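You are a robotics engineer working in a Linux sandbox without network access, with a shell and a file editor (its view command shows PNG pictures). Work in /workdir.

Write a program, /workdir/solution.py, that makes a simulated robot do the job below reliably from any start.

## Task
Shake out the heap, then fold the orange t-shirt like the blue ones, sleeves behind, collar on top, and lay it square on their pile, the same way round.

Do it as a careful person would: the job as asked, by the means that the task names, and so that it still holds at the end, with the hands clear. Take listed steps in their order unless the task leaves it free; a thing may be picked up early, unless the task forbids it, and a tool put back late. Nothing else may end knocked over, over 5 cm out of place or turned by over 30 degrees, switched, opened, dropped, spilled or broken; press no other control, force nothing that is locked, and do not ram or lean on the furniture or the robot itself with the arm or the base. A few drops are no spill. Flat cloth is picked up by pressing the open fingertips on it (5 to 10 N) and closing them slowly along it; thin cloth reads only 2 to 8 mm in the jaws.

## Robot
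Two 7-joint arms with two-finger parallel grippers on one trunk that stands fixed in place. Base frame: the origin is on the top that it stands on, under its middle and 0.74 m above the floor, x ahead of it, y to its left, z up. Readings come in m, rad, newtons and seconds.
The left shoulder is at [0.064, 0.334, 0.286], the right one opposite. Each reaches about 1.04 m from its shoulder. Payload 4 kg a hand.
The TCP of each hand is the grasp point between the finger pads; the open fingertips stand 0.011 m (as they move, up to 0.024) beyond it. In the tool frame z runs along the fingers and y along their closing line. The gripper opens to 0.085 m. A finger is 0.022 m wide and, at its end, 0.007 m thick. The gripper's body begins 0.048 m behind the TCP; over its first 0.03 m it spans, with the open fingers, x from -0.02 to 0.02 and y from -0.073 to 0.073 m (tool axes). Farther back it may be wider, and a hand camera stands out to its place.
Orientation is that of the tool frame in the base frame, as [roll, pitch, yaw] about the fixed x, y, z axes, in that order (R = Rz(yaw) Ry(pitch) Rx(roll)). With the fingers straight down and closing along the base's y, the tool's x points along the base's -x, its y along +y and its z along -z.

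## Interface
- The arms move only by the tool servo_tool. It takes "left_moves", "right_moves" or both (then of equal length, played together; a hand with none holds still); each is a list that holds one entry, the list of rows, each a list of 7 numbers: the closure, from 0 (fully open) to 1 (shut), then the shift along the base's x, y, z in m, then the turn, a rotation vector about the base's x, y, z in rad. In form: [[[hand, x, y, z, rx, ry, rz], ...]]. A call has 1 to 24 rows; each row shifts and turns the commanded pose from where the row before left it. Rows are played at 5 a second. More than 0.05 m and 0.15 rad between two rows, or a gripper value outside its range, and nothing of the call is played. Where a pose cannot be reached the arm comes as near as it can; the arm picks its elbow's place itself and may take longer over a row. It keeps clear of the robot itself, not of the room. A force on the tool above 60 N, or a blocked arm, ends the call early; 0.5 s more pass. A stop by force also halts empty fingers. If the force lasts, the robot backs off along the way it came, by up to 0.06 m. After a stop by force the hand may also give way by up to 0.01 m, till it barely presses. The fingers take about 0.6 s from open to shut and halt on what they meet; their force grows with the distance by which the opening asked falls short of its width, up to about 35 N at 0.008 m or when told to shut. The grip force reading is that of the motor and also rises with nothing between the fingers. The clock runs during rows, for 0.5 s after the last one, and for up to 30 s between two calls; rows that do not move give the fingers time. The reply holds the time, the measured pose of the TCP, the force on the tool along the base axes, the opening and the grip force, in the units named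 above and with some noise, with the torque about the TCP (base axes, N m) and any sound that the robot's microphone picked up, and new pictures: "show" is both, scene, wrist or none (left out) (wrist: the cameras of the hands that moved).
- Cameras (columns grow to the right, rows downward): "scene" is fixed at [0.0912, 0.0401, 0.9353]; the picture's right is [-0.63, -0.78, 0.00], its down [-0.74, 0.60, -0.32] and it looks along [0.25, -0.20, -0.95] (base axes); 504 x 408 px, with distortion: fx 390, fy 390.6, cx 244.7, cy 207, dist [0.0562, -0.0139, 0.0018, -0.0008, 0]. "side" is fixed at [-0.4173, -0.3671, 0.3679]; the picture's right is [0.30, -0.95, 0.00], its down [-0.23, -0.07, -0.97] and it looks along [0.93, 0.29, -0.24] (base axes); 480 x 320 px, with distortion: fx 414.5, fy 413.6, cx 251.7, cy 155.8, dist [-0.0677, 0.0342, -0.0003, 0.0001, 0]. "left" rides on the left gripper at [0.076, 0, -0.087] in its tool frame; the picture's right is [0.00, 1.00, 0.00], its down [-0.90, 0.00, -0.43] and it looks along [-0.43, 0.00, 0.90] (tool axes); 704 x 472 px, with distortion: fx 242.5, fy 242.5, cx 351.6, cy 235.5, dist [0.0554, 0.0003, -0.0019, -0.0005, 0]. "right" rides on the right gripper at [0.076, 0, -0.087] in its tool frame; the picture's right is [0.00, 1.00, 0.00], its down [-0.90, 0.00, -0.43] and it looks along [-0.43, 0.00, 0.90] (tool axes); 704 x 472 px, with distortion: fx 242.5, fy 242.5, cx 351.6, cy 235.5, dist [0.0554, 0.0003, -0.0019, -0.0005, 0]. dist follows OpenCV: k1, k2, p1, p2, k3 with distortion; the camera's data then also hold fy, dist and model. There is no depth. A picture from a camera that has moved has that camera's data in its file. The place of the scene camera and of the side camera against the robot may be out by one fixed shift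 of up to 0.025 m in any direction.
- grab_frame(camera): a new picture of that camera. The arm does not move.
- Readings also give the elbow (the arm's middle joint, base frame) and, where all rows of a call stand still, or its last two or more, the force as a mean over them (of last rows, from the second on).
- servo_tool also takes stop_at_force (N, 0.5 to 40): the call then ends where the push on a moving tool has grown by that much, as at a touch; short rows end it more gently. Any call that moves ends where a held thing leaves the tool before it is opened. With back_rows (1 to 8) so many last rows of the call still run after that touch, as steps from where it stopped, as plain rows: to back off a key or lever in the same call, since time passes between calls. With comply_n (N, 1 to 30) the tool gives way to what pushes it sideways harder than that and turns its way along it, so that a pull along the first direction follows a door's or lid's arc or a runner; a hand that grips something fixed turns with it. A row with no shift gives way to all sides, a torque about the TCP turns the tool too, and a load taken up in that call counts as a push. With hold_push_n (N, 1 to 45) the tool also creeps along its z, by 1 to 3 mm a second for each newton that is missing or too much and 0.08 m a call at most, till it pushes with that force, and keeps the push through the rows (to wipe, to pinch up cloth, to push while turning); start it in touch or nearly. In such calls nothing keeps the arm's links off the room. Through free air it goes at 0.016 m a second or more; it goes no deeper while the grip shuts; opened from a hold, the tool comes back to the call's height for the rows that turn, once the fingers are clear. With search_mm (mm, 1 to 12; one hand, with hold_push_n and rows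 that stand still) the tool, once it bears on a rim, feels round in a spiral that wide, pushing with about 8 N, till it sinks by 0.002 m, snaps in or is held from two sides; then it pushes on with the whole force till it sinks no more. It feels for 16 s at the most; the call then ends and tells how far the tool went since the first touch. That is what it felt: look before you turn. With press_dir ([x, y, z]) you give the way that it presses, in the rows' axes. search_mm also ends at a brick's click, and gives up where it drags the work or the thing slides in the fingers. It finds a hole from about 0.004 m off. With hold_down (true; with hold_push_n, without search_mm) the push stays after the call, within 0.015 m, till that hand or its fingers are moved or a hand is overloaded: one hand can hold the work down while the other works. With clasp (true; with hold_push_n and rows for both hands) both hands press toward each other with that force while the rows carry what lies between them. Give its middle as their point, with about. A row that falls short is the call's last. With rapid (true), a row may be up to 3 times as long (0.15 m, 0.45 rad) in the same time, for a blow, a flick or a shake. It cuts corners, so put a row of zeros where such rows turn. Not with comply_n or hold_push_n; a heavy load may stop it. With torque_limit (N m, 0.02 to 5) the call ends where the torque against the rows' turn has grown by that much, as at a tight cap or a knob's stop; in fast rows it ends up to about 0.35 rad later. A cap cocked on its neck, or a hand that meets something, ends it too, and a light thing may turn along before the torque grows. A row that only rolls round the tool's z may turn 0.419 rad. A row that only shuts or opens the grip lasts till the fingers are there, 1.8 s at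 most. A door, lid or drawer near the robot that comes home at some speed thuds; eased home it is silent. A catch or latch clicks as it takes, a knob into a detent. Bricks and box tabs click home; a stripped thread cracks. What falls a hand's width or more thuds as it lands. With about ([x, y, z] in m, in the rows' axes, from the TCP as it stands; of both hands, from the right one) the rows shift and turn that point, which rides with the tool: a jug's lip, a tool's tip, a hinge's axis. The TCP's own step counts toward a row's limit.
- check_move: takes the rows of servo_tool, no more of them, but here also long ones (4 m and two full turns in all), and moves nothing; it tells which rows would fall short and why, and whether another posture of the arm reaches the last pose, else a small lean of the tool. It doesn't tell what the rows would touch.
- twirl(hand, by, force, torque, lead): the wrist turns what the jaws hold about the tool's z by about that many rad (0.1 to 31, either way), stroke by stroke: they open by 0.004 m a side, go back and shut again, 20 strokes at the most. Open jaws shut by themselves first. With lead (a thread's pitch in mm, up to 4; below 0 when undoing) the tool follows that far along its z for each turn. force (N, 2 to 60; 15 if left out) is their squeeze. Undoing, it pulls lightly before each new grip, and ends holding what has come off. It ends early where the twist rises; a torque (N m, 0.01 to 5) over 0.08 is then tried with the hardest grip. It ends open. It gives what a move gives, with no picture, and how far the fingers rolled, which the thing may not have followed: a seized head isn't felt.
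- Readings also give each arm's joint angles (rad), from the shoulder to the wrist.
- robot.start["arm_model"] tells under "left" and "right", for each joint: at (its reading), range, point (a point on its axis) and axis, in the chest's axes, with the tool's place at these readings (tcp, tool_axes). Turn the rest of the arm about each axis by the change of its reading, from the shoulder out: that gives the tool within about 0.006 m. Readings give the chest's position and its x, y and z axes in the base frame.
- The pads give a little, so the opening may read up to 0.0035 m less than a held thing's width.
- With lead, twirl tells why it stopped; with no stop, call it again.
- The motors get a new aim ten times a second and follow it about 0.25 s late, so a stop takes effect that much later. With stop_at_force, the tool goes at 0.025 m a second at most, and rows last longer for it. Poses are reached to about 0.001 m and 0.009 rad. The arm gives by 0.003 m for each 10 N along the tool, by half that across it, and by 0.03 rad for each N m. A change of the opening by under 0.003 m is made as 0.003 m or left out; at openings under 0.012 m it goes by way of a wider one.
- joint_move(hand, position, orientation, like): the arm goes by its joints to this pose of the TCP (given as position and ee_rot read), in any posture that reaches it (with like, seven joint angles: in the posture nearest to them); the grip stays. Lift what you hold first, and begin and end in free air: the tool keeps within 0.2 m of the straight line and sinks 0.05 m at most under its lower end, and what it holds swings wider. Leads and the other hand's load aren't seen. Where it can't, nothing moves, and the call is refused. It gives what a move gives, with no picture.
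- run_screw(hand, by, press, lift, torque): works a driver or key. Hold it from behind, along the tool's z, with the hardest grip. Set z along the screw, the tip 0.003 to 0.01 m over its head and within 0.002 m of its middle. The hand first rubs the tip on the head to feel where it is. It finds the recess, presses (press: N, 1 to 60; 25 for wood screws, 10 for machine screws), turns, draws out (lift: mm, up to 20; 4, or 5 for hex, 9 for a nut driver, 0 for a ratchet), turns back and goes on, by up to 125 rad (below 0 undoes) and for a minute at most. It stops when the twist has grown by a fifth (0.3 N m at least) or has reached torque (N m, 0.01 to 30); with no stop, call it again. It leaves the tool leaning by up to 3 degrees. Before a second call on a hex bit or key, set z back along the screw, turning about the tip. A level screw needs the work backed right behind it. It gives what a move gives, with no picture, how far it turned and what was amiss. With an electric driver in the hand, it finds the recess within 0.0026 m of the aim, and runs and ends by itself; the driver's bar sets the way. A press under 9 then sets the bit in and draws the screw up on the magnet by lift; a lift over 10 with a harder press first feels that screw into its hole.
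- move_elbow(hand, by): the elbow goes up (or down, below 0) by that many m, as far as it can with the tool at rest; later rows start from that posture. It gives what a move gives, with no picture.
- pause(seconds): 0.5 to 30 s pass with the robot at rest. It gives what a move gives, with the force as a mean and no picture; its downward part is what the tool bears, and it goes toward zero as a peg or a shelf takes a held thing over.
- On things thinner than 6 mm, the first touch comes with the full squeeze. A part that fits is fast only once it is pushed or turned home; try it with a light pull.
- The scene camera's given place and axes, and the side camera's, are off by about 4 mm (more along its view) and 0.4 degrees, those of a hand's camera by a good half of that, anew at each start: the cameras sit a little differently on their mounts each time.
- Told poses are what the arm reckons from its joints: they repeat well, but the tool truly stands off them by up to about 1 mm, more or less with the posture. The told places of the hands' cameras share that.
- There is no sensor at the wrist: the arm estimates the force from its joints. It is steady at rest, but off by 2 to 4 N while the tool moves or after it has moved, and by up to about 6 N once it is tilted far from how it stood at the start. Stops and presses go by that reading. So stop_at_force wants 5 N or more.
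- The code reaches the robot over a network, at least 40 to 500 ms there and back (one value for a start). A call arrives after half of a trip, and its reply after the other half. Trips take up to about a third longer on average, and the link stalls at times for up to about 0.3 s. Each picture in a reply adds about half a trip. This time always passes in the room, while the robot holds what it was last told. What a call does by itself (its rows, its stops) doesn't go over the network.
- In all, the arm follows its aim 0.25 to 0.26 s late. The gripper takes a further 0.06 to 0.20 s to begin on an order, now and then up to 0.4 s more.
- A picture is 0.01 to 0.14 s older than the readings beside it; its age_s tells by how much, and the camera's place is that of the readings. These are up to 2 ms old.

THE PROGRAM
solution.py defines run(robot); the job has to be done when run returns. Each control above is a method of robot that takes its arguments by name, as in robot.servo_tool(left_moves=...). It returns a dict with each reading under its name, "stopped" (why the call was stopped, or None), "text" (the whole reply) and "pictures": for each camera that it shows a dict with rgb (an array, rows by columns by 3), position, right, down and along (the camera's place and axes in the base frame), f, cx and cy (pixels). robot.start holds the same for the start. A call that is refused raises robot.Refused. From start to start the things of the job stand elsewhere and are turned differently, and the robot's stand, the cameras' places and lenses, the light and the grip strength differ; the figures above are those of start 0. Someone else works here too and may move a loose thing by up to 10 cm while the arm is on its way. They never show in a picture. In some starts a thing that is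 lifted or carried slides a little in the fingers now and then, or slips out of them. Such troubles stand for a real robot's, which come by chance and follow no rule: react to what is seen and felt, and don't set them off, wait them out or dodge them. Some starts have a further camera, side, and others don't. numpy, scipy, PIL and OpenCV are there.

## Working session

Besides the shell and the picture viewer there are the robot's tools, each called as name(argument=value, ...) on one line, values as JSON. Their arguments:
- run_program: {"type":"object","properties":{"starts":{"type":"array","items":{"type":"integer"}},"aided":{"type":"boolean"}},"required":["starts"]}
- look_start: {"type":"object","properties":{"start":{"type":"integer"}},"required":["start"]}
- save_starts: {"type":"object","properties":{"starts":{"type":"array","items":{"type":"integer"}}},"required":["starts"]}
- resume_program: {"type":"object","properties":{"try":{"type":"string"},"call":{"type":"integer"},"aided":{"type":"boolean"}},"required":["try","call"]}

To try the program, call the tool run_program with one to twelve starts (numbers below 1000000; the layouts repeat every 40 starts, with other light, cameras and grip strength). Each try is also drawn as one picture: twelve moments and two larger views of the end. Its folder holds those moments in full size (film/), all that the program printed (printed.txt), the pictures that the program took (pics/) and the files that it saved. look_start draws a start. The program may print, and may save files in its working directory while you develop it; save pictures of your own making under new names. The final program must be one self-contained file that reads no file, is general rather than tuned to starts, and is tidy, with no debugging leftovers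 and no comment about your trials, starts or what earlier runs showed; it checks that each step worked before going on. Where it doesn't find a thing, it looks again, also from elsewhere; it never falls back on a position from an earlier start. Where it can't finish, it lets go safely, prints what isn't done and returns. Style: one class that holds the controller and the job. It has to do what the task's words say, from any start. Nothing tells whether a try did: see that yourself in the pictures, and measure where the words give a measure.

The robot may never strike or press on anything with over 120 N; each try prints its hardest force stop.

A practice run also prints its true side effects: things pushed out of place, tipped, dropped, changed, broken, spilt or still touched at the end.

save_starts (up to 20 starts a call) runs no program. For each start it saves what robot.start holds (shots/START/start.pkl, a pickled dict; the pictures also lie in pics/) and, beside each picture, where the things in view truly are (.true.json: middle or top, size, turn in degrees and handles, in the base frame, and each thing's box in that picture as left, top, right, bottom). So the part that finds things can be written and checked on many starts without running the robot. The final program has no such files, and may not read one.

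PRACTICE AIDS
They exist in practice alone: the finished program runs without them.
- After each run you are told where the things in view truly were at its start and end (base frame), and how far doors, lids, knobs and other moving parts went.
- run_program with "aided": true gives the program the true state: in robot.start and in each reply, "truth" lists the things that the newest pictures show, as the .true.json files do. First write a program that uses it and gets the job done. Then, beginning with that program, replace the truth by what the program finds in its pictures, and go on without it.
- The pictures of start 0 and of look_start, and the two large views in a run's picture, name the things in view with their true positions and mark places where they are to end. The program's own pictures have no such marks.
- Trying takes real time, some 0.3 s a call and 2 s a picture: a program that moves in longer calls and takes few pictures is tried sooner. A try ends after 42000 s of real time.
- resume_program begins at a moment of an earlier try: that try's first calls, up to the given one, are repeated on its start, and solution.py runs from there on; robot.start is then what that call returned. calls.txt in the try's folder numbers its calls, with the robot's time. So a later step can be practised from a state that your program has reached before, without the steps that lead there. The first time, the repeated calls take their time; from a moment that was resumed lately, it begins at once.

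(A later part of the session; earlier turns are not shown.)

```bash
cd /workdir; cat dev/p/2_motion.py dev/p/3_vision.py
```

```text
class ShirtFolder:
    """Drives both arms through the job."""

    def __init__(self, robot):
        self.robot = robot
        self.reading = robot.start
        self.at = {hand: self.measured(hand) for hand in HANDS}
        self.tint = {}
        self.edge_distance = np.ones(GRID.shape[:2])
        self.ease = None
        self.pile = None
        self.places = {}
        self.shapes = self.folded_shapes()
        self.centre = None
        self.lays = []
        self.last = None
        self.setbacks = 0
        self.random = np.random.default_rng(0)

    # The model of the arms

    @staticmethod
    def limbs(hand, poses):
        """The centres of the balls that cover an arm with its elbow up."""
        lean, yaw = poses[..., LEAN], poses[..., YAW]
        tilt = norm(lean, axis=-1, keepdims=True)
        up = np.concatenate([lean * np.sinc(tilt / np.pi), np.cos(tilt)], -1)
        out = np.stack([np.cos(yaw), np.sin(yaw), 0 * yaw], -1)
        out -= (out * up).sum(-1, keepdims=True) / (1 + up[..., 2:]) * (up + [0, 0, 1])
        axes = np.stack([out, np.cross(up, out), up], -2)
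        wrist = poses[..., XYZ] + HAND * up
        reach = norm(wrist - SHOULDER[hand], axis=-1, keepdims=True)
        ray = (wrist - SHOULDER[hand]) / reach
        along = np.minimum((UPPER_ARM ** 2 - FOREARM ** 2 + reach ** 2) / (2 * reach), UPPER_ARM)
        elbow = (SHOULDER[hand] + ray * along
                 + unit([0, 0, 1] - ray * ray[..., 2:]) * np.sqrt(UPPER_ARM ** 2 - along ** 2))
        arm = ([wrist + (elbow - wrist) * share for share in (0.25, 0.5, 0.75, 1)]
               + [elbow + (SHOULDER[hand] - elbow) * share for share in (0.2, 0.4, 0.6, 0.8)])
        return np.concatenate([poses[..., None, XYZ] + HAND_BALLS[:, :3] @ axes,
                               np.stack(arm, -2)], -2)

    def strain(self, hand, poses):
        """How near each pose brings an arm to its limits, the stand or the room around."""
        balls = self.limbs(hand, poses)
        tip, wrist, elbow = balls[:, 0], balls[:, 7], balls[:, -5]
        reach = norm(wrist - SHOULDER[hand], axis=1)
        bend = np.arccos(np.clip((unit(wrist - elbow) * unit(tip - wrist)).sum(1), -1, 1))
        arm = wrist[:, XY] - SHOULDER[hand][XY]
        forearm = (wrist - elbow)[:, XY] - poses[:, LEAN] * (wrist - elbow)[:, Z, None]
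        twist = poses[:, YAW] - heading(arm) - wrap(heading(forearm) - heading(arm))
        gaps = (cdist(balls.reshape(-1, 3), STAND[:, :3]).reshape(len(poses), -1, len(STAND))
                - ARM_RADII[:, None] - STAND[:, 3])
        own = (norm(balls[:, :4, None] - balls[:, None, IN_UPPER_ARM], axis=-1)
               - ARM_RADII[:4, None] - ARM_RADII[IN_UPPER_ARM])
        gap = np.min([gaps[:, IN_HAND].min((1, 2)), gaps[:, :, :len(POST)].min((1, 2)),
                      own.min((1, 2)), (balls[:, 3:, 2] - ARM_RADII[3:]).min(1)], 0)
        in_plan = balls[:, IN_HAND, XY]
        astray = ARM_RADII[IN_HAND] + np.minimum(
            -lookup(self.edge_distance, in_plan) - 0.035,
            norm(in_plan - SHOULDER[hand][XY], axis=-1) - 0.46)
        return (excess(0.265 - reach, 0.006) + excess(reach - 0.7, 0.008)
                + excess(bend - 1.9, 0.04) + excess(abs(twist) - YAW_RANGE, 0.1)
                + excess(0.17 - norm(arm, axis=1), 0.02) + excess(abs(heading(arm)) - 1.7, 0.1)
                + excess(0.028 - gap, 0.007) + excess(0.012 - gap, 0.0007)
                + excess(astray.max(1), 0.007))

    def crowding(self, left, right):
        """How near the arms come to each other, for each pair of their poses."""
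        distances = cdist(self.limbs("left", left).reshape(-1, 3),
                          self.limbs("right", right).reshape(-1, 3))
        gap = (distances.reshape(len(left), len(ARM_RADII), len(right), -1)
               - ARM_RADII[:, None, None] - ARM_RADII).min((1, 3))
        crossing = np.minimum(tangle(left[:, None, XY], right[:, XY]), 12)
        return excess(0.035 - gap, 0.008) + excess(0.012 - gap, 0.0007) + crossing

    def ease_map(self, hand):
        """The least strain of a hand over the table, coarsely, at three heights."""
        places = GRID[::10, ::10].reshape(-1, 2)
        outward = unit(places - SHOULDER[hand][XY])
        poses = np.zeros((len(places), 7))
        maps = []
        for z in (0.03, 0.22, 0.42):
            costs = [3 * tilt ** 2 + self.strain(hand, moved(
                poses, places, z, heading(outward) + turn, outward * tilt))
                for tilt in np.arange(-0.8, 0.7, 0.16) for turn in (-1.5, 1.5)]
            coarse = np.minimum(np.min(costs, 0), 30).reshape(GRID[::10, ::10].shape[:2])
            maps.append(ndimage.map_coordinates(
                coarse, np.indices(GRID.shape[:2]) / 10, order=1, mode="nearest"))
        return maps

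    # Moving

    def measured(self, hand):
        place_now = np.array(self.reading[hand + "_position"], float)
        turn = Rotation.from_euler("xyz", self.reading[hand + "_ee_rot"])
        up = -turn.apply([0, 0, 1])
        lean = unit(up[XY]) * np.arccos(np.clip(up[Z], -1, 1))
        yaw = heading((Rotation.from_rotvec(np.r_[-left_of(lean), 0]) * turn).apply([1, 0, 0]))
        rough = (heading(place_now + HAND * up - SHOULDER[hand])
                 - SIDE[hand] * self.reading[hand + "_joint angles"][6])
        gap = 0.0 if self.reading[hand + "_grip_width"] < 0.012 else OPEN
        return pose(place_now[XY], place_now[Z], rough + wrap(yaw - rough), lean, gap)

    def holds(self, hand):
        return self.at[hand][GAP] == 0 and self.reading[hand + "_grip_width"] > HELD

    def route(self, ways, start=None, fixed_end=False):
        """Lean the hands along their ways so that the arms reach and keep clear.

        The leans given in the ways are wishes. Returns the cost and the new ways.
        """
        start = start or self.at
        ways = subdivided(start, ways, 0.14, 0.8)
        count = len(next(iter(ways.values())))
        options, costs = {}, {}
        for hand in HANDS:
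            options[hand], costs[hand] = [start[hand][None]], [np.zeros(1)]
            for index in range(count):
                wish = ways[hand][index] if hand in ways else start[hand]
                if hand not in ways or (fixed_end and index == count - 1):
                    poses = wish[None]
                else:
                    poses = moved(np.tile(wish, (len(LEANS), 1)), lean=LEANS + wish[LEAN])
                cost = self.strain(hand, poses) + 3 * ((poses - wish) ** 2).sum(1)
                best = np.argsort(cost)[:14]
                options[hand].append(poses[best])
                costs[hand].append(cost[best])
        total, links = np.zeros(1), []
        for index in range(1, count + 1):
            left, right = (8 * cdist(options[hand][index][:, LEAN],
                                     options[hand][index - 1][:, LEAN]) ** 2 for hand in HANDS)
            steps = left[:, None, :, None] + right[None, :, None, :]
            steps = steps.reshape(-1, len(total)) + total
            here = (self.crowding(options["left"][index], options["right"][index])
                    + costs["left"][index][:, None] + costs["right"][index])
            links.append(steps.argmin(1))
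            total = steps.min(1) + here.ravel()
        state, chosen = total.argmin(), {hand: [] for hand in HANDS}
        for index in range(count, 0, -1):
            for hand, pick in zip(HANDS, divmod(state, len(options["right"][index]))):
                chosen[hand].insert(0, options[hand][index][pick])
            state = links[index - 1][state]
        return total.min() / np.sqrt(count), {hand: np.array(chosen[hand]) for hand in ways}

    def play(self, ways, step=0.047, **options):
        """Move hands through lists of poses. Returns why they did not arrive, if so.

        A call ends at a row that falls short; the rest is played from where the hands are.
        """
        if step > 0.05:
            options["rapid"] = True
        patience, left_over = 5, True
        while left_over:
            ways = subdivided(self.at, ways, step, 0.42 if step > 0.05 else 0.14)
            moves = {}
            for hand, way in ways.items():
                part = np.vstack([self.at[hand], way[:24]])
                turns = (rotation(part[1:]) * rotation(part[:-1]).inv()).as_rotvec()
                rows = np.c_[np.clip(1 - part[1:, GAP] / OPEN, 0, 1),
                             np.diff(part[:, XYZ], axis=0), turns]
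                moves[hand + "_moves"] = [rows.tolist()]
            self.reading = self.robot.servo_tool(**moves, **options)
            short = re.search(r"out of reach.*?row (\d+)", self.reading["text"])
            done = int(short[1]) if short else len(rows)
            aims = {hand: way[done - 1] for hand, way in ways.items()}
            self.at.update(aims)
            self.take_stock(bool(short or self.reading["stopped"]))
            if self.reading["stopped"]:
                return self.reading["stopped"]
            ways = {hand: way[done:] for hand, way in ways.items()}
            left_over = len(next(iter(ways.values())))
            if short:
                patience -= 1
                miss = max(norm(self.at[hand][XYZ] - aims[hand][XYZ]) for hand in ways)
                if not patience or miss > (0.04 if left_over else 0.012):
                    return "an arm cannot go that way"
                self.raise_elbows()
        return None

    def take_stock(self, cut_short=False):
        """Adopt the measured poses, except where the commanded one is only loaded."""
        for hand, aim in self.at.items():
            now = self.measured(hand)
            loaded = aim[GAP] == 0 or aim[Z] < 0.075
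            if cut_short or not loaded or norm(now[XYZ] - aim[XYZ]) > 0.009:
                self.at[hand] = moved(now, gap=aim[GAP])

    def move(self, ways, **options):
        """Play ways that have to run to their end and must not lose what is held."""
        holding = [hand for hand in ways if self.holds(hand) and ways[hand][-1][GAP] == 0]
        stopped = self.play(ways, **options)
        if stopped:
            raise Setback(stopped)
        if not all(self.holds(hand) for hand in holding):
            raise Setback("the shirt slipped from the fingers")

    def arc(self, hand, goal, turning, tuck, height, leader):
        """A way round the shoulder, drawn in to `tuck`, after the leader's if there is one."""
        ends = np.array([self.at[hand], goal])
        arms = ends[:, XY] - SHOULDER[hand][XY]
        shares = np.linspace(0, 1, 7)
        if leader:
            shares = np.clip(np.linspace(0, 1.6, 10) - 0.6 * (hand != leader), 0, 1)
        radii = np.interp(shares, (0, 1), norm(arms, axis=1))
        radii -= np.maximum(radii - tuck, 0) * np.interp(shares, (0, 0.3, 0.7, 1), (0, 1, 1, 0))
        angles = np.interp(shares, (0, 1), heading(arms))
        way = ends[0] + shares[:, None] * (goal - ends[0])
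        return np.vstack([moved(
            way, SHOULDER[hand][XY] + radii[:, None] * towards(angles), np.maximum(way[:, Z], height),
            angles + np.interp(shares, turning, ends[:, YAW] - heading(arms)), gap=goal[GAP]), goal])

    def hazard(self, ways):
        """How near the arms come to each other on their ways if one lags a little."""
        ways = subdivided(self.at, ways, 0.045, 0.3)
        count = len(next(iter(ways.values())))
        left, right = (ways.get(hand, np.tile(self.at[hand], (count, 1))) for hand in HANDS)
        return np.tril(np.triu(self.crowding(left, right), -2), 2).max()

    def travel(self, goals, fixed_end=True):
        """Bring empty hands to poses by the least strained of some arcs, or by the next best."""
        arcs = list(itertools.product(((0, 1), (0, 0.4), (0.6, 1)), (1.0, 0.33), (0.17, 0.33),
                                      (None, *goals) if len(goals) == 2 else (None,)))
        for _ in range(3):
            self.raise_elbows()
            plans = []
            for arc in arcs:
                cost, ways = self.route({hand: self.arc(hand, goal, *arc)
                                         for hand, goal in goals.items()}, fixed_end=fixed_end)
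                plans.append((cost + self.hazard(ways) + 0.1 * len(plans), arc, ways))
                if min(plan[0] for plan in plans) < 2 + 0.5 * len(plans):
                    break
            _, arc, ways = min(plans, key=lambda plan: plan[0])
            stopped = self.play(ways, step=0.11)
            if not stopped:
                return
            arcs.remove(arc)
        raise Setback(stopped)

    def raise_elbows(self):
        """Undo the drift of the elbows from their upright planes, with the hands at rest.

        An upper arm that has rolled far would flip over, so it is unwound instead.
        """
        for hand in HANDS:
            if norm(self.limbs(hand, self.at[hand])[-5] - self.reading[hand + "_elbow"]) < 0.06:
                continue
            if abs(self.reading[hand + "_joint angles"][2]) < 1.2:
                try:
                    self.reading = self.robot.move_elbow(hand=hand, by=0.2)
                except self.robot.Refused:
                    continue
                self.take_stock()
            elif self.at[hand][Z] > 0.15 and not all(map(self.holds, HANDS)):
                self.square_arm(hand)

    def square_arm(self, hand):
        """Unwind the joints of an arm, in free air, to the posture that the model assumes."""
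        if abs(self.reading[hand + "_joint angles"][2]) < 0.3:
            return
        here = self.at[hand]
        balls = self.limbs(hand, here) - SHOULDER[hand]
        arm = heading(balls[7])
        here = moved(here, yaw=np.clip(here[YAW], arm - 2.8, arm + 2.8))
        upper, fore, tool = (np.arctan2(link[XY] @ towards(arm), link[Z]) for link in
                             (balls[-5], balls[7] - balls[-5], balls[0] - balls[7]))
        like = [-SIDE[hand] * arm, upper, 0, wrap(fore - upper), 0, wrap(tool - fore),
                SIDE[hand] * (arm - here[YAW])]
        try:
            self.reading = self.robot.joint_move(
                hand=hand, position=here[XYZ].tolist(), like=[float(q) for q in like],
                orientation=rotation(here).as_euler("xyz").tolist())
        except self.robot.Refused:
            return
        self.take_stock()

    @staticmethod
    def parked(hand):
        return pose((0.36, 0.5 * SIDE[hand]), 0.33)

    # Seeing

    def view(self, camera, height=None):
        """Take a picture, redraw it from above and sort its colours."""
        picture = self.robot.grab_frame(camera=camera)["pictures"][camera]
        eye = np.array(picture["position"], float)
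        level = self.ground(GRID) + 0.005 if height is None else np.full(GRID.shape[:2], height)
        rays = np.dstack([GRID, level]) - eye
        x, y, depth = (rays @ np.array(picture[axis]) for axis in ("right", "down", "along"))
        x, y = x / np.maximum(depth, 0.01), y / np.maximum(depth, 0.01)
< truncated lines 292-322 >
...  def hidden(self, camera, eye, rays):
        """The cells that the robot hides from a camera."""
        balls = [STAND]
        for hand in HANDS:
            arm = np.c_[self.limbs(hand, self.at[hand]), ARM_RADII]
            balls.append(arm[len(HAND_BALLS):] if hand == camera else arm)
        balls = np.concatenate(balls)
        offsets = balls[:, :3] - eye
        along = unit(rays) @ offsets.T
        blocked = (along > 0) & ((offsets ** 2).sum(1) - along ** 2 < balls[:, 3] ** 2)
        return np.kron(blocked.any(-1), np.ones((4, 4), bool))

    def hold_camera_over(self, centre, points=None, height=0.55):
        """Bring a hand's camera over a place and park the other hand. Returns the hand."""
        choices = []
        for hand, turn, tilt, drop in itertools.product(
                HANDS, np.arange(-1.5, 1.6, 0.5), (0, 0.2), (0, 0.05, 0.1, 0.15)):
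            yaw = heading(centre - SHOULDER[hand][XY]) + turn
            ahead = towards(yaw)
            goal = pose(centre + ahead * ((height - drop) * np.tan(0.13 - tilt) - 0.076 + 0.087 * tilt),
                        height - drop - 0.087 - 0.076 * tilt, yaw, -ahead * tilt)
            depth = 0 if points is None else np.ptp(points @ ahead)
            cost = (self.strain(hand, goal[None])[0] + 12 * drop + 3 * tilt + 8 * depth
                    + 0.3 * abs(turn) + self.tangle_with_parked(hand, goal))
            choices.append((cost, hand, goal))
        _, hand, goal = min(choices, key=lambda choice: choice[0])
        self.travel({hand: goal, OTHER[hand]: self.parked(OTHER[hand])})
        for each in HANDS:
            self.square_arm(each)
        self.play({hand: [self.at[hand]]})
        return hand

    def tangle_with_parked(self, hand, goal):
        poses = {hand: goal, OTHER[hand]: self.parked(OTHER[hand])}
        return self.crowding(poses["left"][None], poses["right"][None])[0, 0]

    def survey(self):
        """Find the table top, the heap and the pile."""
        for hand in HANDS:
            self.square_arm(hand)
        for reach, spread in ((0.38, 0.28), (0.3, 0.2), (0.42, 0.4)):
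            self.travel({hand: pose((reach, spread * SIDE[hand]), 0.44) for hand in HANDS})
            self.play({"left": [self.at["left"]]})
            views = [self.view(hand, 0.0) for hand in HANDS]
            self.travel({hand: self.parked(hand) for hand in HANDS})
            views.append(self.view("scene", 0.0))
            parts = [largest(despeckled(view.table, 0.012)) for view in views]
            top = hull(np.any(parts, 0) | (norm(GRID, axis=-1) < 0.06))
            heap, pile = (max((largest(despeckled(getattr(view, colour) & top, 0.006))
                               for view in views), key=area) for colour in ("orange", "blue"))
            if area(heap) > 0.003 and area(pile) > 0.003:
                self.edge_distance = CELL * (ndimage.distance_transform_edt(top)
                                             - ndimage.distance_transform_edt(~top))
                self.ease = {hand: self.ease_map(hand) for hand in HANDS}
                self.centre = GRID[heap].mean(0)
                if self.find_pile(GRID[pile].mean(0)):
                    return
        raise Setback("the heap or the pile is not to be seen")

    def find_pile(self, near):
        """Measure the pile from straight above, unless a part of it is covered.

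        Its print lies at the end of the fold, opposite the collar.
        """
        for _ in range(3):
            view = self.view(self.hold_camera_over(near, height=0.48), PILE_HEIGHT - 0.006)
            blue = self.blue_mask(view)
            if area(blue) < 0.003:
                continue
            centre, sides, angle = cv2.minAreaRect(GRID[blue].astype(np.float32))
            centre, offset = np.array(centre), norm(centre - near)
            near = centre
            star = largest(despeckled(view.white & hull(blue), 0.004))
            if offset < 0.04:
                if not (star.any() and 0.175 < min(sides) < 0.21 < max(sides) < 0.26):
                    return False
                collar = towards(np.radians(angle + 90 * (sides[1] > sides[0])))
                collar *= np.sign(collar @ (centre - GRID[star].mean(0)))
                self.pile = Pile(centre, collar, np.sort(sides))
                self.places.clear()
                return True
        return False

    def pile_distance(self, points):
        """How far points lie outside the pile; negative on it."""
        if self.pile is None:
            return np.ones(points.shape[:-1])
        beyond = abs(local(self.pile.centre, self.pile.collar, points)) - self.pile.size / 2
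        return norm(np.maximum(beyond, 0), axis=-1) + np.minimum(beyond.max(-1), 0)

    def ground(self, points):
        return PILE_HEIGHT * (self.pile_distance(points) < 0)

    def shirt_mask(self, view):
        """The shirt, and its print if that shows."""
        orange = despeckled(view.orange & (self.edge_distance > -0.004), 0.002)
        labels, count = ndimage.label(despeckled(view.white & hull(largest(orange)), 0.002))
        star = np.zeros_like(orange)
        for label in range(1, count + 1):
            patch = labels == label
            rim = grown(patch, 0.008) & ~grown(patch, 0.002)
            if rim.any() and orange[rim].mean() > 0.4 and view.blue[rim].mean() < 0.08:
                star |= patch
        mask = largest(orange | (grown(star, 0.004) & hull(largest(orange))))
        return ndimage.binary_fill_holes(mask), star

    def look(self, expected=None, height=None):
        """Find the shirt, from more than one place if a part of it is out of sight."""
        centre = self.centre if expected is None else expected.mean(0)
        merged = None
        for attempt in range(5):
            view = self.view(self.hold_camera_over(centre, expected), height)
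            if not attempt and self.pile_has_moved(view):
                self.find_pile(GRID[self.blue_mask(view)].mean(0))
                view = self.view(self.hold_camera_over(centre, expected), height)
            if merged is not None:
                fill = view.seen & ~merged.seen
                view = View(np.where(fill[..., None], view.rgb, merged.rgb),
                            *(np.where(fill, new, old) for new, old in zip(view[1:], merged[1:])))
            mask, star = self.shirt_mask(view)
            if area(mask) < 0.004:
                merged, expected = None, None
                centre = np.array([0.28, 0.2 * (attempt % 3 - 1)])
                continue
            unseen = grown(mask, 0.006) & ~view.seen & (UPRIGHT_DISTANCE > 0.09)
            self.centre = GRID[mask].mean(0)
            if merged is not None or (area(unseen) < 2e-4 and norm(self.centre - centre) < 0.1):
                outline = GRID[mask & ~ndimage.binary_erosion(mask)]
                return Cloth(mask, GRID[mask], outline, star, view)
            if norm(self.centre - centre) < 0.1:
                merged, centre = view, (GRID[unseen].mean(0) + self.centre) / 2
            else:
                centre = self.centre
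        raise Setback("the shirt is not to be seen")

    def blue_mask(self, view):
        return largest(despeckled(view.blue & (self.edge_distance > 0), 0.004))

    def pile_has_moved(self, view):
        distance = self.pile_distance(GRID)
        return area(self.blue_mask(view)) > 0.003 and (
            area(self.blue_mask(view) & (distance > 0.045)) > 0.001
            or area(despeckled(view.table & (distance < -0.025), 0.004)) > 0.001)

    def still_there(self, cloth, hand, point):
        """Whether a hovering hand sees the shirt where it lay before."""
        view = self.view(hand)
        inside = ~grown(~cloth.mask, 0.02) & (norm(GRID - point, axis=-1) < 0.2)
        return area(despeckled(inside & (view.table | view.blue), 0.004)) < 0.0005

    # Recognising how the shirt lies

    @staticmethod
    def thumbnail(mask, spot, ahead):
        """A coarse picture of a mask around a cell, with a direction upward."""
        axes = 4 * np.array([-left_of(ahead), ahead])[:, ::-1].T
        warp = np.c_[axes, np.array(spot)[::-1] - axes @ [39.5, 39.5]]
        flags = cv2.INTER_LINEAR | cv2.WARP_INVERSE_MAP
        soft = cv2.blur(mask.astype(np.float32), (5, 5))
        return cv2.warpAffine(soft, warp, (80, 80), flags=flags).ravel()

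    def folded_shapes(self):
        """The outlines of the shirt folded once, along any line, and where that line is."""
        pictures, layouts = [], []
        for normal in towards(np.radians(np.arange(0, 360, 5))):
            extent = (OUTLINE @ normal).max()
            for flap in np.arange(0, extent - normal @ (0, LENGTH / 2), 0.015):
                origin = normal * (extent - flap)
                outline = local(origin, normal, OUTLINE) / CELL
                picture = np.zeros((280, 480), np.uint8)
                for mirror in (1, -1):
                    cells = outline * (-1, mirror) + (240, 280)
                    cv2.fillPoly(picture, [np.int32(cells * 16)], 1, shift=4)
                moments = cv2.moments(picture)
                row, column = np.array([moments["m01"], moments["m10"]]) / moments["m00"]
                pictures.append(self.thumbnail(picture, (row, column), np.array([1.0, 0.0])))
                layouts.append((origin, normal, np.array([240 - column, row - 280]) * CELL))
        return np.array(pictures), layouts

    def recognise(self, cloth, drag):
        """Match the shirt, just laid down along a direction, to one folded once.

        Its corners and its cuffs, left before right as seen from above, are None where one
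        is covered, and so is the face that is up where the flap may cover the print.
        """
        pictures, layouts = self.shapes
        centre = cloth.points.mean(0)
        aheads = towards(heading(drag) + np.radians(np.arange(-20, 21, 2.5)))
        seen = np.array([self.thumbnail(cloth.mask, (centre - GRID[0, 0]) / CELL, ahead)
                         for ahead in aheads])
        common = pictures @ seen.T
        match = common / ((pictures ** 2).sum(1)[:, None] + (seen ** 2).sum(1) - common)
        starred = area(cloth.star) > 0.0003
        if starred:
            stars = np.array([self.folded(layout, STAR) for layout in layouts])
            found = local(centre, aheads, GRID[cloth.star].mean(0))
            match -= np.maximum(cdist(stars, found) - 0.045, 0)
        index, turn = np.unravel_index(match.argmax(), match.shape)
        origin, normal, _ = layout = layouts[index]

        def at(point):
            return place(centre, aheads[turn], self.folded(layout, point))

        def covered(point):
            twin = point - 2 * ((point - origin) @ normal) * normal
            return cv2.pointPolygonTest(OUTLINE.astype(np.float32), tuple(twin), True)

        def landmarks(points, least, most):
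            found = []
            for point in points:
                inside = point + 0.06 * unit(np.array([0, 0.23]) - point)
                tip = self.tip_near(cloth, at(point), unit(at(point) - at(inside)))
                if tip is None or covered(point) > 0.028:
                    return None
                found.append(tip)
            return found if least < norm(found[0] - found[1]) < most else None

        face_up = None if covered(STAR) > 0 else False
        if starred or self.print_peeps_out(cloth):
            face_up = bool((STAR - origin) @ normal < 0.02)
        return Shape(match[index, turn], face_up,
                     landmarks(CORNERS, 0.19, 0.345), landmarks(CUFFS, 0.15, 0.5))

    def print_peeps_out(self, cloth):
        inside = ~grown(~cloth.mask, 0.008) & (self.edge_distance > 0.02) & ~cloth.view.table
        warmth = cloth.view.warmth[inside & cloth.view.seen]
        return np.sum(warmth < 0.55 * np.median(warmth)) >= 6

    @staticmethod
    def folded(layout, points):
        """Where points of the flat shirt come to lie, from the middle of the folded one."""
        origin, normal, middle = layout
        points = local(origin, normal, points)
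        points[..., 1] = -abs(points[..., 1])
        return points - middle

    @staticmethod
    def tip_near(cloth, point, outward):
        """The point of the outline that sticks out farthest near a place, if it is a tip."""
        near = cloth.outline[norm(cloth.outline - point, axis=1) < 0.055]
        if not len(near):
            return None
        tip = near[np.argmax(near @ outward)]
        sharp = area(norm(cloth.points - tip, axis=1) < 0.03) < 0.46 * np.pi * 0.03 ** 2
        return tip if sharp else None

    def fit_flat(self, cloth, collar):
        """Bend the outline of the flat shirt onto the one seen.

        Returns the middle of the hem, the direction to the collar and the share of
        the outline, sleeves aside, that is where it should be.
        """
        samples = RIM[(RIM[:, 1] < 0.22) | (abs(RIM[:, 0]) < 0.115)]

        def basis(points):
            x, y = points[:, 0], points[:, 1] - LENGTH / 2
            return np.c_[np.ones_like(x), x, y, 5 * x * y, 5 * y * y]

        start = place(cloth.points.mean(0), collar, samples - (0, 0.21))
        rigid = np.linalg.lstsq(basis(samples), start, rcond=None)[0]
        terms, stiffness = rigid, np.diag([0, 0.02, 0.02, 0.05, 0.05])
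        for reach in np.geomspace(0.04, 0.008, 40):
            guess = basis(samples) @ terms
            distances = cdist(guess, cloth.outline)
            nearest, miss = cloth.outline[distances.argmin(1)], distances.min(1)
            visible = (lookup(self.edge_distance, guess) > 0.004) & lookup(cloth.view.seen, guess)
            weighted = basis(samples).T * visible / (1 + (miss / reach) ** 4)
            prior = terms * [[1], [1], [1], [0], [0]]
            terms = np.linalg.solve(weighted @ basis(samples) + stiffness,
                                    weighted @ nearest + stiffness @ prior)
        hem, waist, neck = basis(np.array([(0, 0), (0, 0.13), (0, LENGTH)])) @ terms
        ahead = unit(neck - waist)
        sizes = norm(terms[1:3], axis=1)
        share = np.mean(miss[visible] < 0.012) * (0.9 < sizes.min() and sizes.max() < 1.1)
        return Flat(neck + ahead * ((hem - neck) @ ahead), ahead, share)

    @staticmethod
    def fit_strip(cloth, flat):
        """The axes of the shirt with its sides folded in, and the share of it that is even."""
        x, y = local(flat.hem, flat.ahead, cloth.points).T
        rows = np.linspace(y.min() + 0.04, y.max() - 0.07, 14)
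        edges = np.array([np.percentile(x[abs(y - row) < 0.004], (0, 100)) for row in rows])
        slope, offset = np.polyfit(rows, edges.mean(1), 1)
        hem = np.percentile(y, 2) - 0.004
        even = abs(np.ptp(edges, axis=1) - 2 * FOLD_LINE - 0.006) < 0.028
        return Flat(place(flat.hem, flat.ahead, (offset + slope * hem, hem)),
                    unit(place(0, flat.ahead, (slope, 1))),
                    even.mean() * (abs(y.max() - hem - LENGTH) < 0.04))
```

```bash
cd /workdir; sed -n 1,50p dev/p/3_vision.py; cat dev/p/4_plan.py
```

```text
    # Seeing

    def view(self, camera, height=None):
        """Take a picture, redraw it from above and sort its colours."""
        picture = self.robot.grab_frame(camera=camera)["pictures"][camera]
        eye = np.array(picture["position"], float)
        level = self.ground(GRID) + 0.005 if height is None else np.full(GRID.shape[:2], height)
        rays = np.dstack([GRID, level]) - eye
        x, y, depth = (rays @ np.array(picture[axis]) for axis in ("right", "down", "along"))
        x, y = x / np.maximum(depth, 0.01), y / np.maximum(depth, 0.01)
        k1, k2, p1, p2, k3 = picture.get("dist", np.zeros(5))
        r2 = np.minimum(x * x + y * y, 4)
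        scale = 1 + r2 * (k1 + r2 * (k2 + r2 * k3))
        column = (x * scale + 2 * p1 * x * y + p2 * (r2 + 2 * x * x)) * picture["f"] + picture["cx"]
        row = ((y * scale + 2 * p2 * x * y + p1 * (r2 + 2 * y * y))
               * picture.get("fy", picture["f"]) + picture["cy"])
        rows, columns = picture["rgb"].shape[:2]
        seen = (r2 < 4) & (column > 2) & (column < columns - 3) & (row > 2) & (row < rows - 3)
        seen &= ~self.hidden(camera, eye, rays[::4, ::4])
        if height is None:
            for z in (PILE_HEIGHT / 2, PILE_HEIGHT):
                passes = eye[XY] + rays[..., XY] * (z - eye[Z]) / rays[..., 2:]
                seen &= (level > z) | (self.pile_distance(passes) > -0.003)
        rgb = cv2.remap(picture["rgb"], column.astype(np.float32), row.astype(np.float32),
                        cv2.INTER_LINEAR)

        shade = np.log(cv2.GaussianBlur(rgb, (3, 3), 0) + 8.0)
        colour = np.dstack([shade[..., 0] - shade[..., 1], shade[..., 2] - shade[..., 1],
                            shade[..., 1]])
        green = seen & (colour[..., 0] < -0.06) & (colour[..., 1] < 0.02) & (shade[..., 1] > 4)
        if green.sum() < 500:
            green = np.ones_like(seen)
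        tint = self.tint.setdefault(camera, np.median(colour[green][:, :2], 0))
        red, blue, light = np.moveaxis(colour - [*tint, np.median(colour[green][:, 2])], -1, 0)
        warmth = red - blue
        seen &= ~grown(despeckled((light < -0.6) & (abs(warmth) < 0.3), 0.004), 0.004)
        return View(rgb, warmth, seen, table=seen & (abs(red) < 0.11) & (abs(blue) < 0.11),
                    orange=seen & (warmth > 0.42), blue=seen & (warmth < -0.2),
                    white=seen & (abs(warmth) <= 0.42) & (red > 0.08) & (light > 0.2))

    def hidden(self, camera, eye, rays):
        """The cells that the robot hides from a camera."""
        balls = [STAND]
        for hand in HANDS:
            arm = np.c_[self.limbs(hand, self.at[hand]), ARM_RADII]
            balls.append(arm[len(HAND_BALLS):] if hand == camera else arm)
        balls = np.concatenate(balls)
        offsets = balls[:, :3] - eye
        along = unit(rays) @ offsets.T
        blocked = (along > 0) & ((offsets ** 2).sum(1) - along ** 2 < balls[:, 3] ** 2)
    # Planning

    def footing(self, points):
        """A penalty for fingertips at the table's edge, at the pile's edge or by the stand."""
        from_pile = self.pile_distance(points)
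        return (excess(0.008 - lookup(self.edge_distance, points), 0.005)
                + excess(np.minimum(0.02 - from_pile, from_pile + 0.018), 0.002)
                + excess(0.07 - lookup(UPRIGHT_DISTANCE, points), 0.005))

    def clutter(self, points):
        """A penalty for cloth that would not lie on free table, a slight one if only just."""
        gaps = np.array([lookup(self.edge_distance, points), points[..., 0] + 0.04,
                         np.maximum(self.pile_distance(points), -0.05),
                         1.5 * (lookup(UPRIGHT_DISTANCE, points) - 0.058)])
        return (excess(0.018 - gaps, 0.012) + excess(0.11 - gaps, 0.09)).sum(0)

    @staticmethod
    def sweep(spot, grasps):
        """From the point of a pinch to the middle of the open jaws."""
        across = left_of(towards(grasps[..., YAW]))
        outward = np.sign(across @ towards(spot.out))[..., None] * across
        return outward * spot.at_edge * spot.gap / 2

    def grasps(self, hand, spot):
        """Poses in which a hand can end a pinch, the best few either way round, and costs."""
        turn, tilt, shift, flip = np.array(list(itertools.product(
            np.linspace(-1, 1, 7) * (0.39 if spot.at_edge else 0.9), np.linspace(-0.48, 0.48, 9),
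            np.arange(0, spot.leeway + 0.001, 0.013), (0, np.pi)))).T
        arm = heading(spot.point - SHOULDER[hand][XY])
        yaw = arm + wrap(spot.out + spot.at_edge * np.pi / 2 + turn + flip - arm)
        points = spot.point - shift[:, None] * towards(spot.out)
        lean = towards(yaw) * tilt[:, None]
        z = self.ground(points) + 0.0255 * np.cos(tilt) + 0.008 * abs(tilt) - 0.0012 * spot.at_edge
        poses = moved(np.zeros((len(yaw), 7)), points + 0.022 * lean, z, yaw, lean)
        middle, jaw = points + self.sweep(spot, poses), left_of(towards(yaw)) * spot.gap / 2
        costs = (self.strain(hand, poses) + 12 * tilt ** 2 + (shift / 0.012) ** 2
                 + (15 if spot.at_edge else 3) * turn ** 2
                 + self.footing(middle + jaw) + self.footing(middle - jaw)
                 + 200 * (self.ground(middle + jaw) != self.ground(middle - jaw)))
        best = [np.argsort(np.where(flip == way, costs, np.inf))[:16] for way in (0, np.pi)]
        return [(poses[chosen], costs[chosen]) for chosen in best]

    def grasp_choices(self, spots):
        """The best grasps of the hands on their spots, for each way round of the hands."""
        options = [self.grasps(hand, spots[hand]) if hand in spots
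                   else [(self.parked(hand)[None], np.zeros(1))] for hand in HANDS]
        for (left, left_costs), (right, right_costs) in itertools.product(*options):
            costs = left_costs[:, None] + right_costs + self.crowding(left, right)
            first, second = np.unravel_index(costs.argmin(), costs.shape)
            yield costs.min(), {"left": left[first], "right": right[second]}

    def plan(self, spots, choices, ways):
        """Choose hands and grasps for spots, and the best of some choices of what follows.

        `choices(hands)` lists costs and choices; `ways(spots, grasps, choice)` gives the
        hands' ways for one of them.
        """
        options = []
        for hands in itertools.permutations(HANDS, len(spots)):
            taken = dict(zip(hands, spots))
            options += [(cost + extra, taken, grasps, choice)
                        for cost, grasps in self.grasp_choices(taken)
                        for extra, choice in choices(hands)]
        best = Plan(IMPOSSIBLE, None, None, None)
        for cost, taken, grasps, choice in sorted(options, key=lambda option: option[0])[:40]:
            if cost < best.cost - 0.5:
                cost += self.route(ways(taken, grasps, choice), grasps)[0]
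                if cost < best.cost:
                    best = Plan(cost, taken, grasps, choice)
        return best

    def rate_lays(self, hold, hands):
        """Lays all over the table with rough costs: of the room, of later pinches, of the lay."""
        ends = GRID[::8, ::8][(self.edge_distance[::8, ::8] > 0.02) & (GRID[::8, ::8, 0] > 0.04)]
        index, angle, sides = (part.ravel() for part in np.meshgrid(
            np.arange(len(ends)), np.radians(np.arange(0, 360, 7.5)), np.arange(len(hold.sides))))
        side, room = np.array(hold.sides, float)[sides].T
        end, drag = ends[index], towards(angle)

        def at(x, y):
            return place(end, drag, np.c_[x * side, np.full(len(side), y)])

        def reach(level, places):
            cost = sum(lookup(self.ease[hand][level], places[hand]) for hand in places)
            if level == 0:
                cost += sum(np.minimum(self.footing(point), 30) for point in places.values())
            return cost + (tangle(places["left"], places["right"]) if len(places) == 2 else 0)

        clutter = self.clutter(GRID)
        for half, front, rear, weight in hold.boxes:
            for x, y in itertools.product(np.linspace(-half, half, int(half / 0.025) + 2),
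                                          np.linspace(front, rear, int((front - rear) / 0.05) + 2)):
                room += weight * lookup(clutter, at(x, y))
            keep = room < room.min() + 60
            end, drag, side, room = end[keep], drag[keep], side[keep], room[keep]
        later = sum(np.min([reach(0, dict(zip(order, (at(*pair.first), at(*pair.second)))))
                            for order in ORDERS[:2 - pair.handed]], 0) for pair in hold.pairs)
        effort = sum(reach(level, {hand: at(x * hold.span, -back)
                                   for hand, x in zip(hands, (-0.5, 0.5))}) / 2
                     for level, back in ((2, hold.drop + 0.02), (1, hold.drop / 2), (0, 0)))
        return Lay(end, drag, side), room, later, effort

    def later_cost(self, hold, lay):
        """The cost of the pinches that follow a lay, if the shirt lands a little askew."""
        total = 0
        for drag in towards(heading(lay.drag) + np.array([-0.06, 0.06])):
            if hold == BY_THE_HEM:
                flat = Flat(lay.end + 0.02 * drag, -drag, 1)
                total += sum(min(50, cost) for cost in self.fold_costs(place(*flat[:2], RIM), flat))
                continue
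            for pair in hold.pairs:
                points = np.array(pair[:2])
                outs = [pair.out] * 2 if pair.out else points - points.mean(0)
                points, outs = (place(0, drag, np.multiply(part, (lay.side, 1)))
                                for part in (points, outs))
                spots = [Spot(lay.end + point, heading(out), bool(pair.out), 0.045)
                         for point, out in zip(points, outs)]
                total += min(50, *(cost for order in ORDERS[:2 - pair.handed]
                                   for cost, _ in self.grasp_choices(dict(zip(order, spots)))))
        return total / 2

    def lay_places(self, hold, hands):
        """The best few lays with their costs, the first hand holding the first point."""
        if (hold, hands) not in self.places:
            lays, room, later, effort = self.rate_lays(hold, hands)

            def unlike(index):
                return (norm(lays.end - lays.end[index], axis=1) + abs(lays.side - lays.side[index])
                        + 0.2 * norm(lays.drag - lays.drag[index], axis=1))

            rough, exact = room + later + effort, np.full(len(room), np.inf)
            for count in range(30):
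                best = rough.argmin()
                if rough[best] > exact.min() + 12 - count:
                    break
                exact[best] = room[best] + effort[best] + self.later_cost(
                    hold, Lay(*(part[best] for part in lays)))
                rough[unlike(best) < 0.025 + 0.03 * (exact[best] < rough[best] + 6)] = np.inf
            self.places[hold, hands] = [
                (exact[index] - effort[index], Lay(*(part[index] for part in lays)))
                for index in np.argsort(exact)[:7] if np.isfinite(exact[index])]
        return self.places[hold, hands]

    @staticmethod
    def hang_poses(spots, grasps, lay, span, splay, path):
        """Poses along a lay, whose path lists the distance back, the height and the pitch.

        The hands turn so that what they hold points outward, and ahead by `splay`; without
        it they turn with the line between them. A wrist near its stop gives up some of that.
        """
        back, z, pitch = np.array(path).T
        give = np.inf if len(spots) == 1 else 0.15 if splay is None else 0.8
        ways = {}
        for hand, x in zip(spots, (-lay.side, lay.side)):
            grasp = grasps[hand]
            points = place(lay.end, lay.drag, np.c_[np.full(len(back), x * span / 2), -back])
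            if len(spots) == 2:
                line = SIDE[hand] * (grasp[XY] - grasps[OTHER[hand]][XY])
                turn = bearing(-x * SIDE[hand] * left_of(lay.drag)) - bearing(line)
            else:
                turn = np.diff(heading(np.array([grasp[XY], lay.end]) - SHOULDER[hand][XY]))[0]
            if splay is not None:
                out = heading(lay.drag) - x * (np.pi / 2 - splay)
                turn += np.clip(wrap(out - spots[hand].out - turn), -1.2, 1.2)
            arm = heading(points - SHOULDER[hand][XY])
            yaw = grasp[YAW] + turn
            yaw += np.clip(np.clip(yaw - arm, 0.35 - YAW_RANGE, YAW_RANGE - 0.35) + arm - yaw,
                           -give, give)
            ways[hand] = moved(np.zeros((len(back), 7)), points, z, yaw, pitch[:, None] * lay.drag)
        return ways

    @staticmethod
    def carry(starts, goals):
        """Ways that lift what the hands hold and turn it about its middle to new poses."""
        shares, rises = np.array([(0, 0.12), (0.1, 0.5), (0.3, 0.85), (0.55, 1), (0.8, 1), (1, 1)]).T
        middles = np.array([np.mean([poses[hand][XY] for hand in goals], 0)
                            for poses in (starts, goals)])
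        ways = {}
        for hand, goal in goals.items():
            start = starts[hand]
            arms = SIDE[hand] * (np.array([start[XY], goal[XY]]) - middles)
            arms = (np.interp(shares, (0, 1), norm(arms, axis=1))[:, None]
                    * towards(np.interp(shares, (0, 1), bearing(arms))))
            ways[hand] = moved(start + shares[:, None] * (goal - start),
                               middles[0] + shares[:, None] * (middles[1] - middles[0])
                               + SIDE[hand] * arms, start[Z] + rises * (goal[Z] - start[Z]))
        return ways
```

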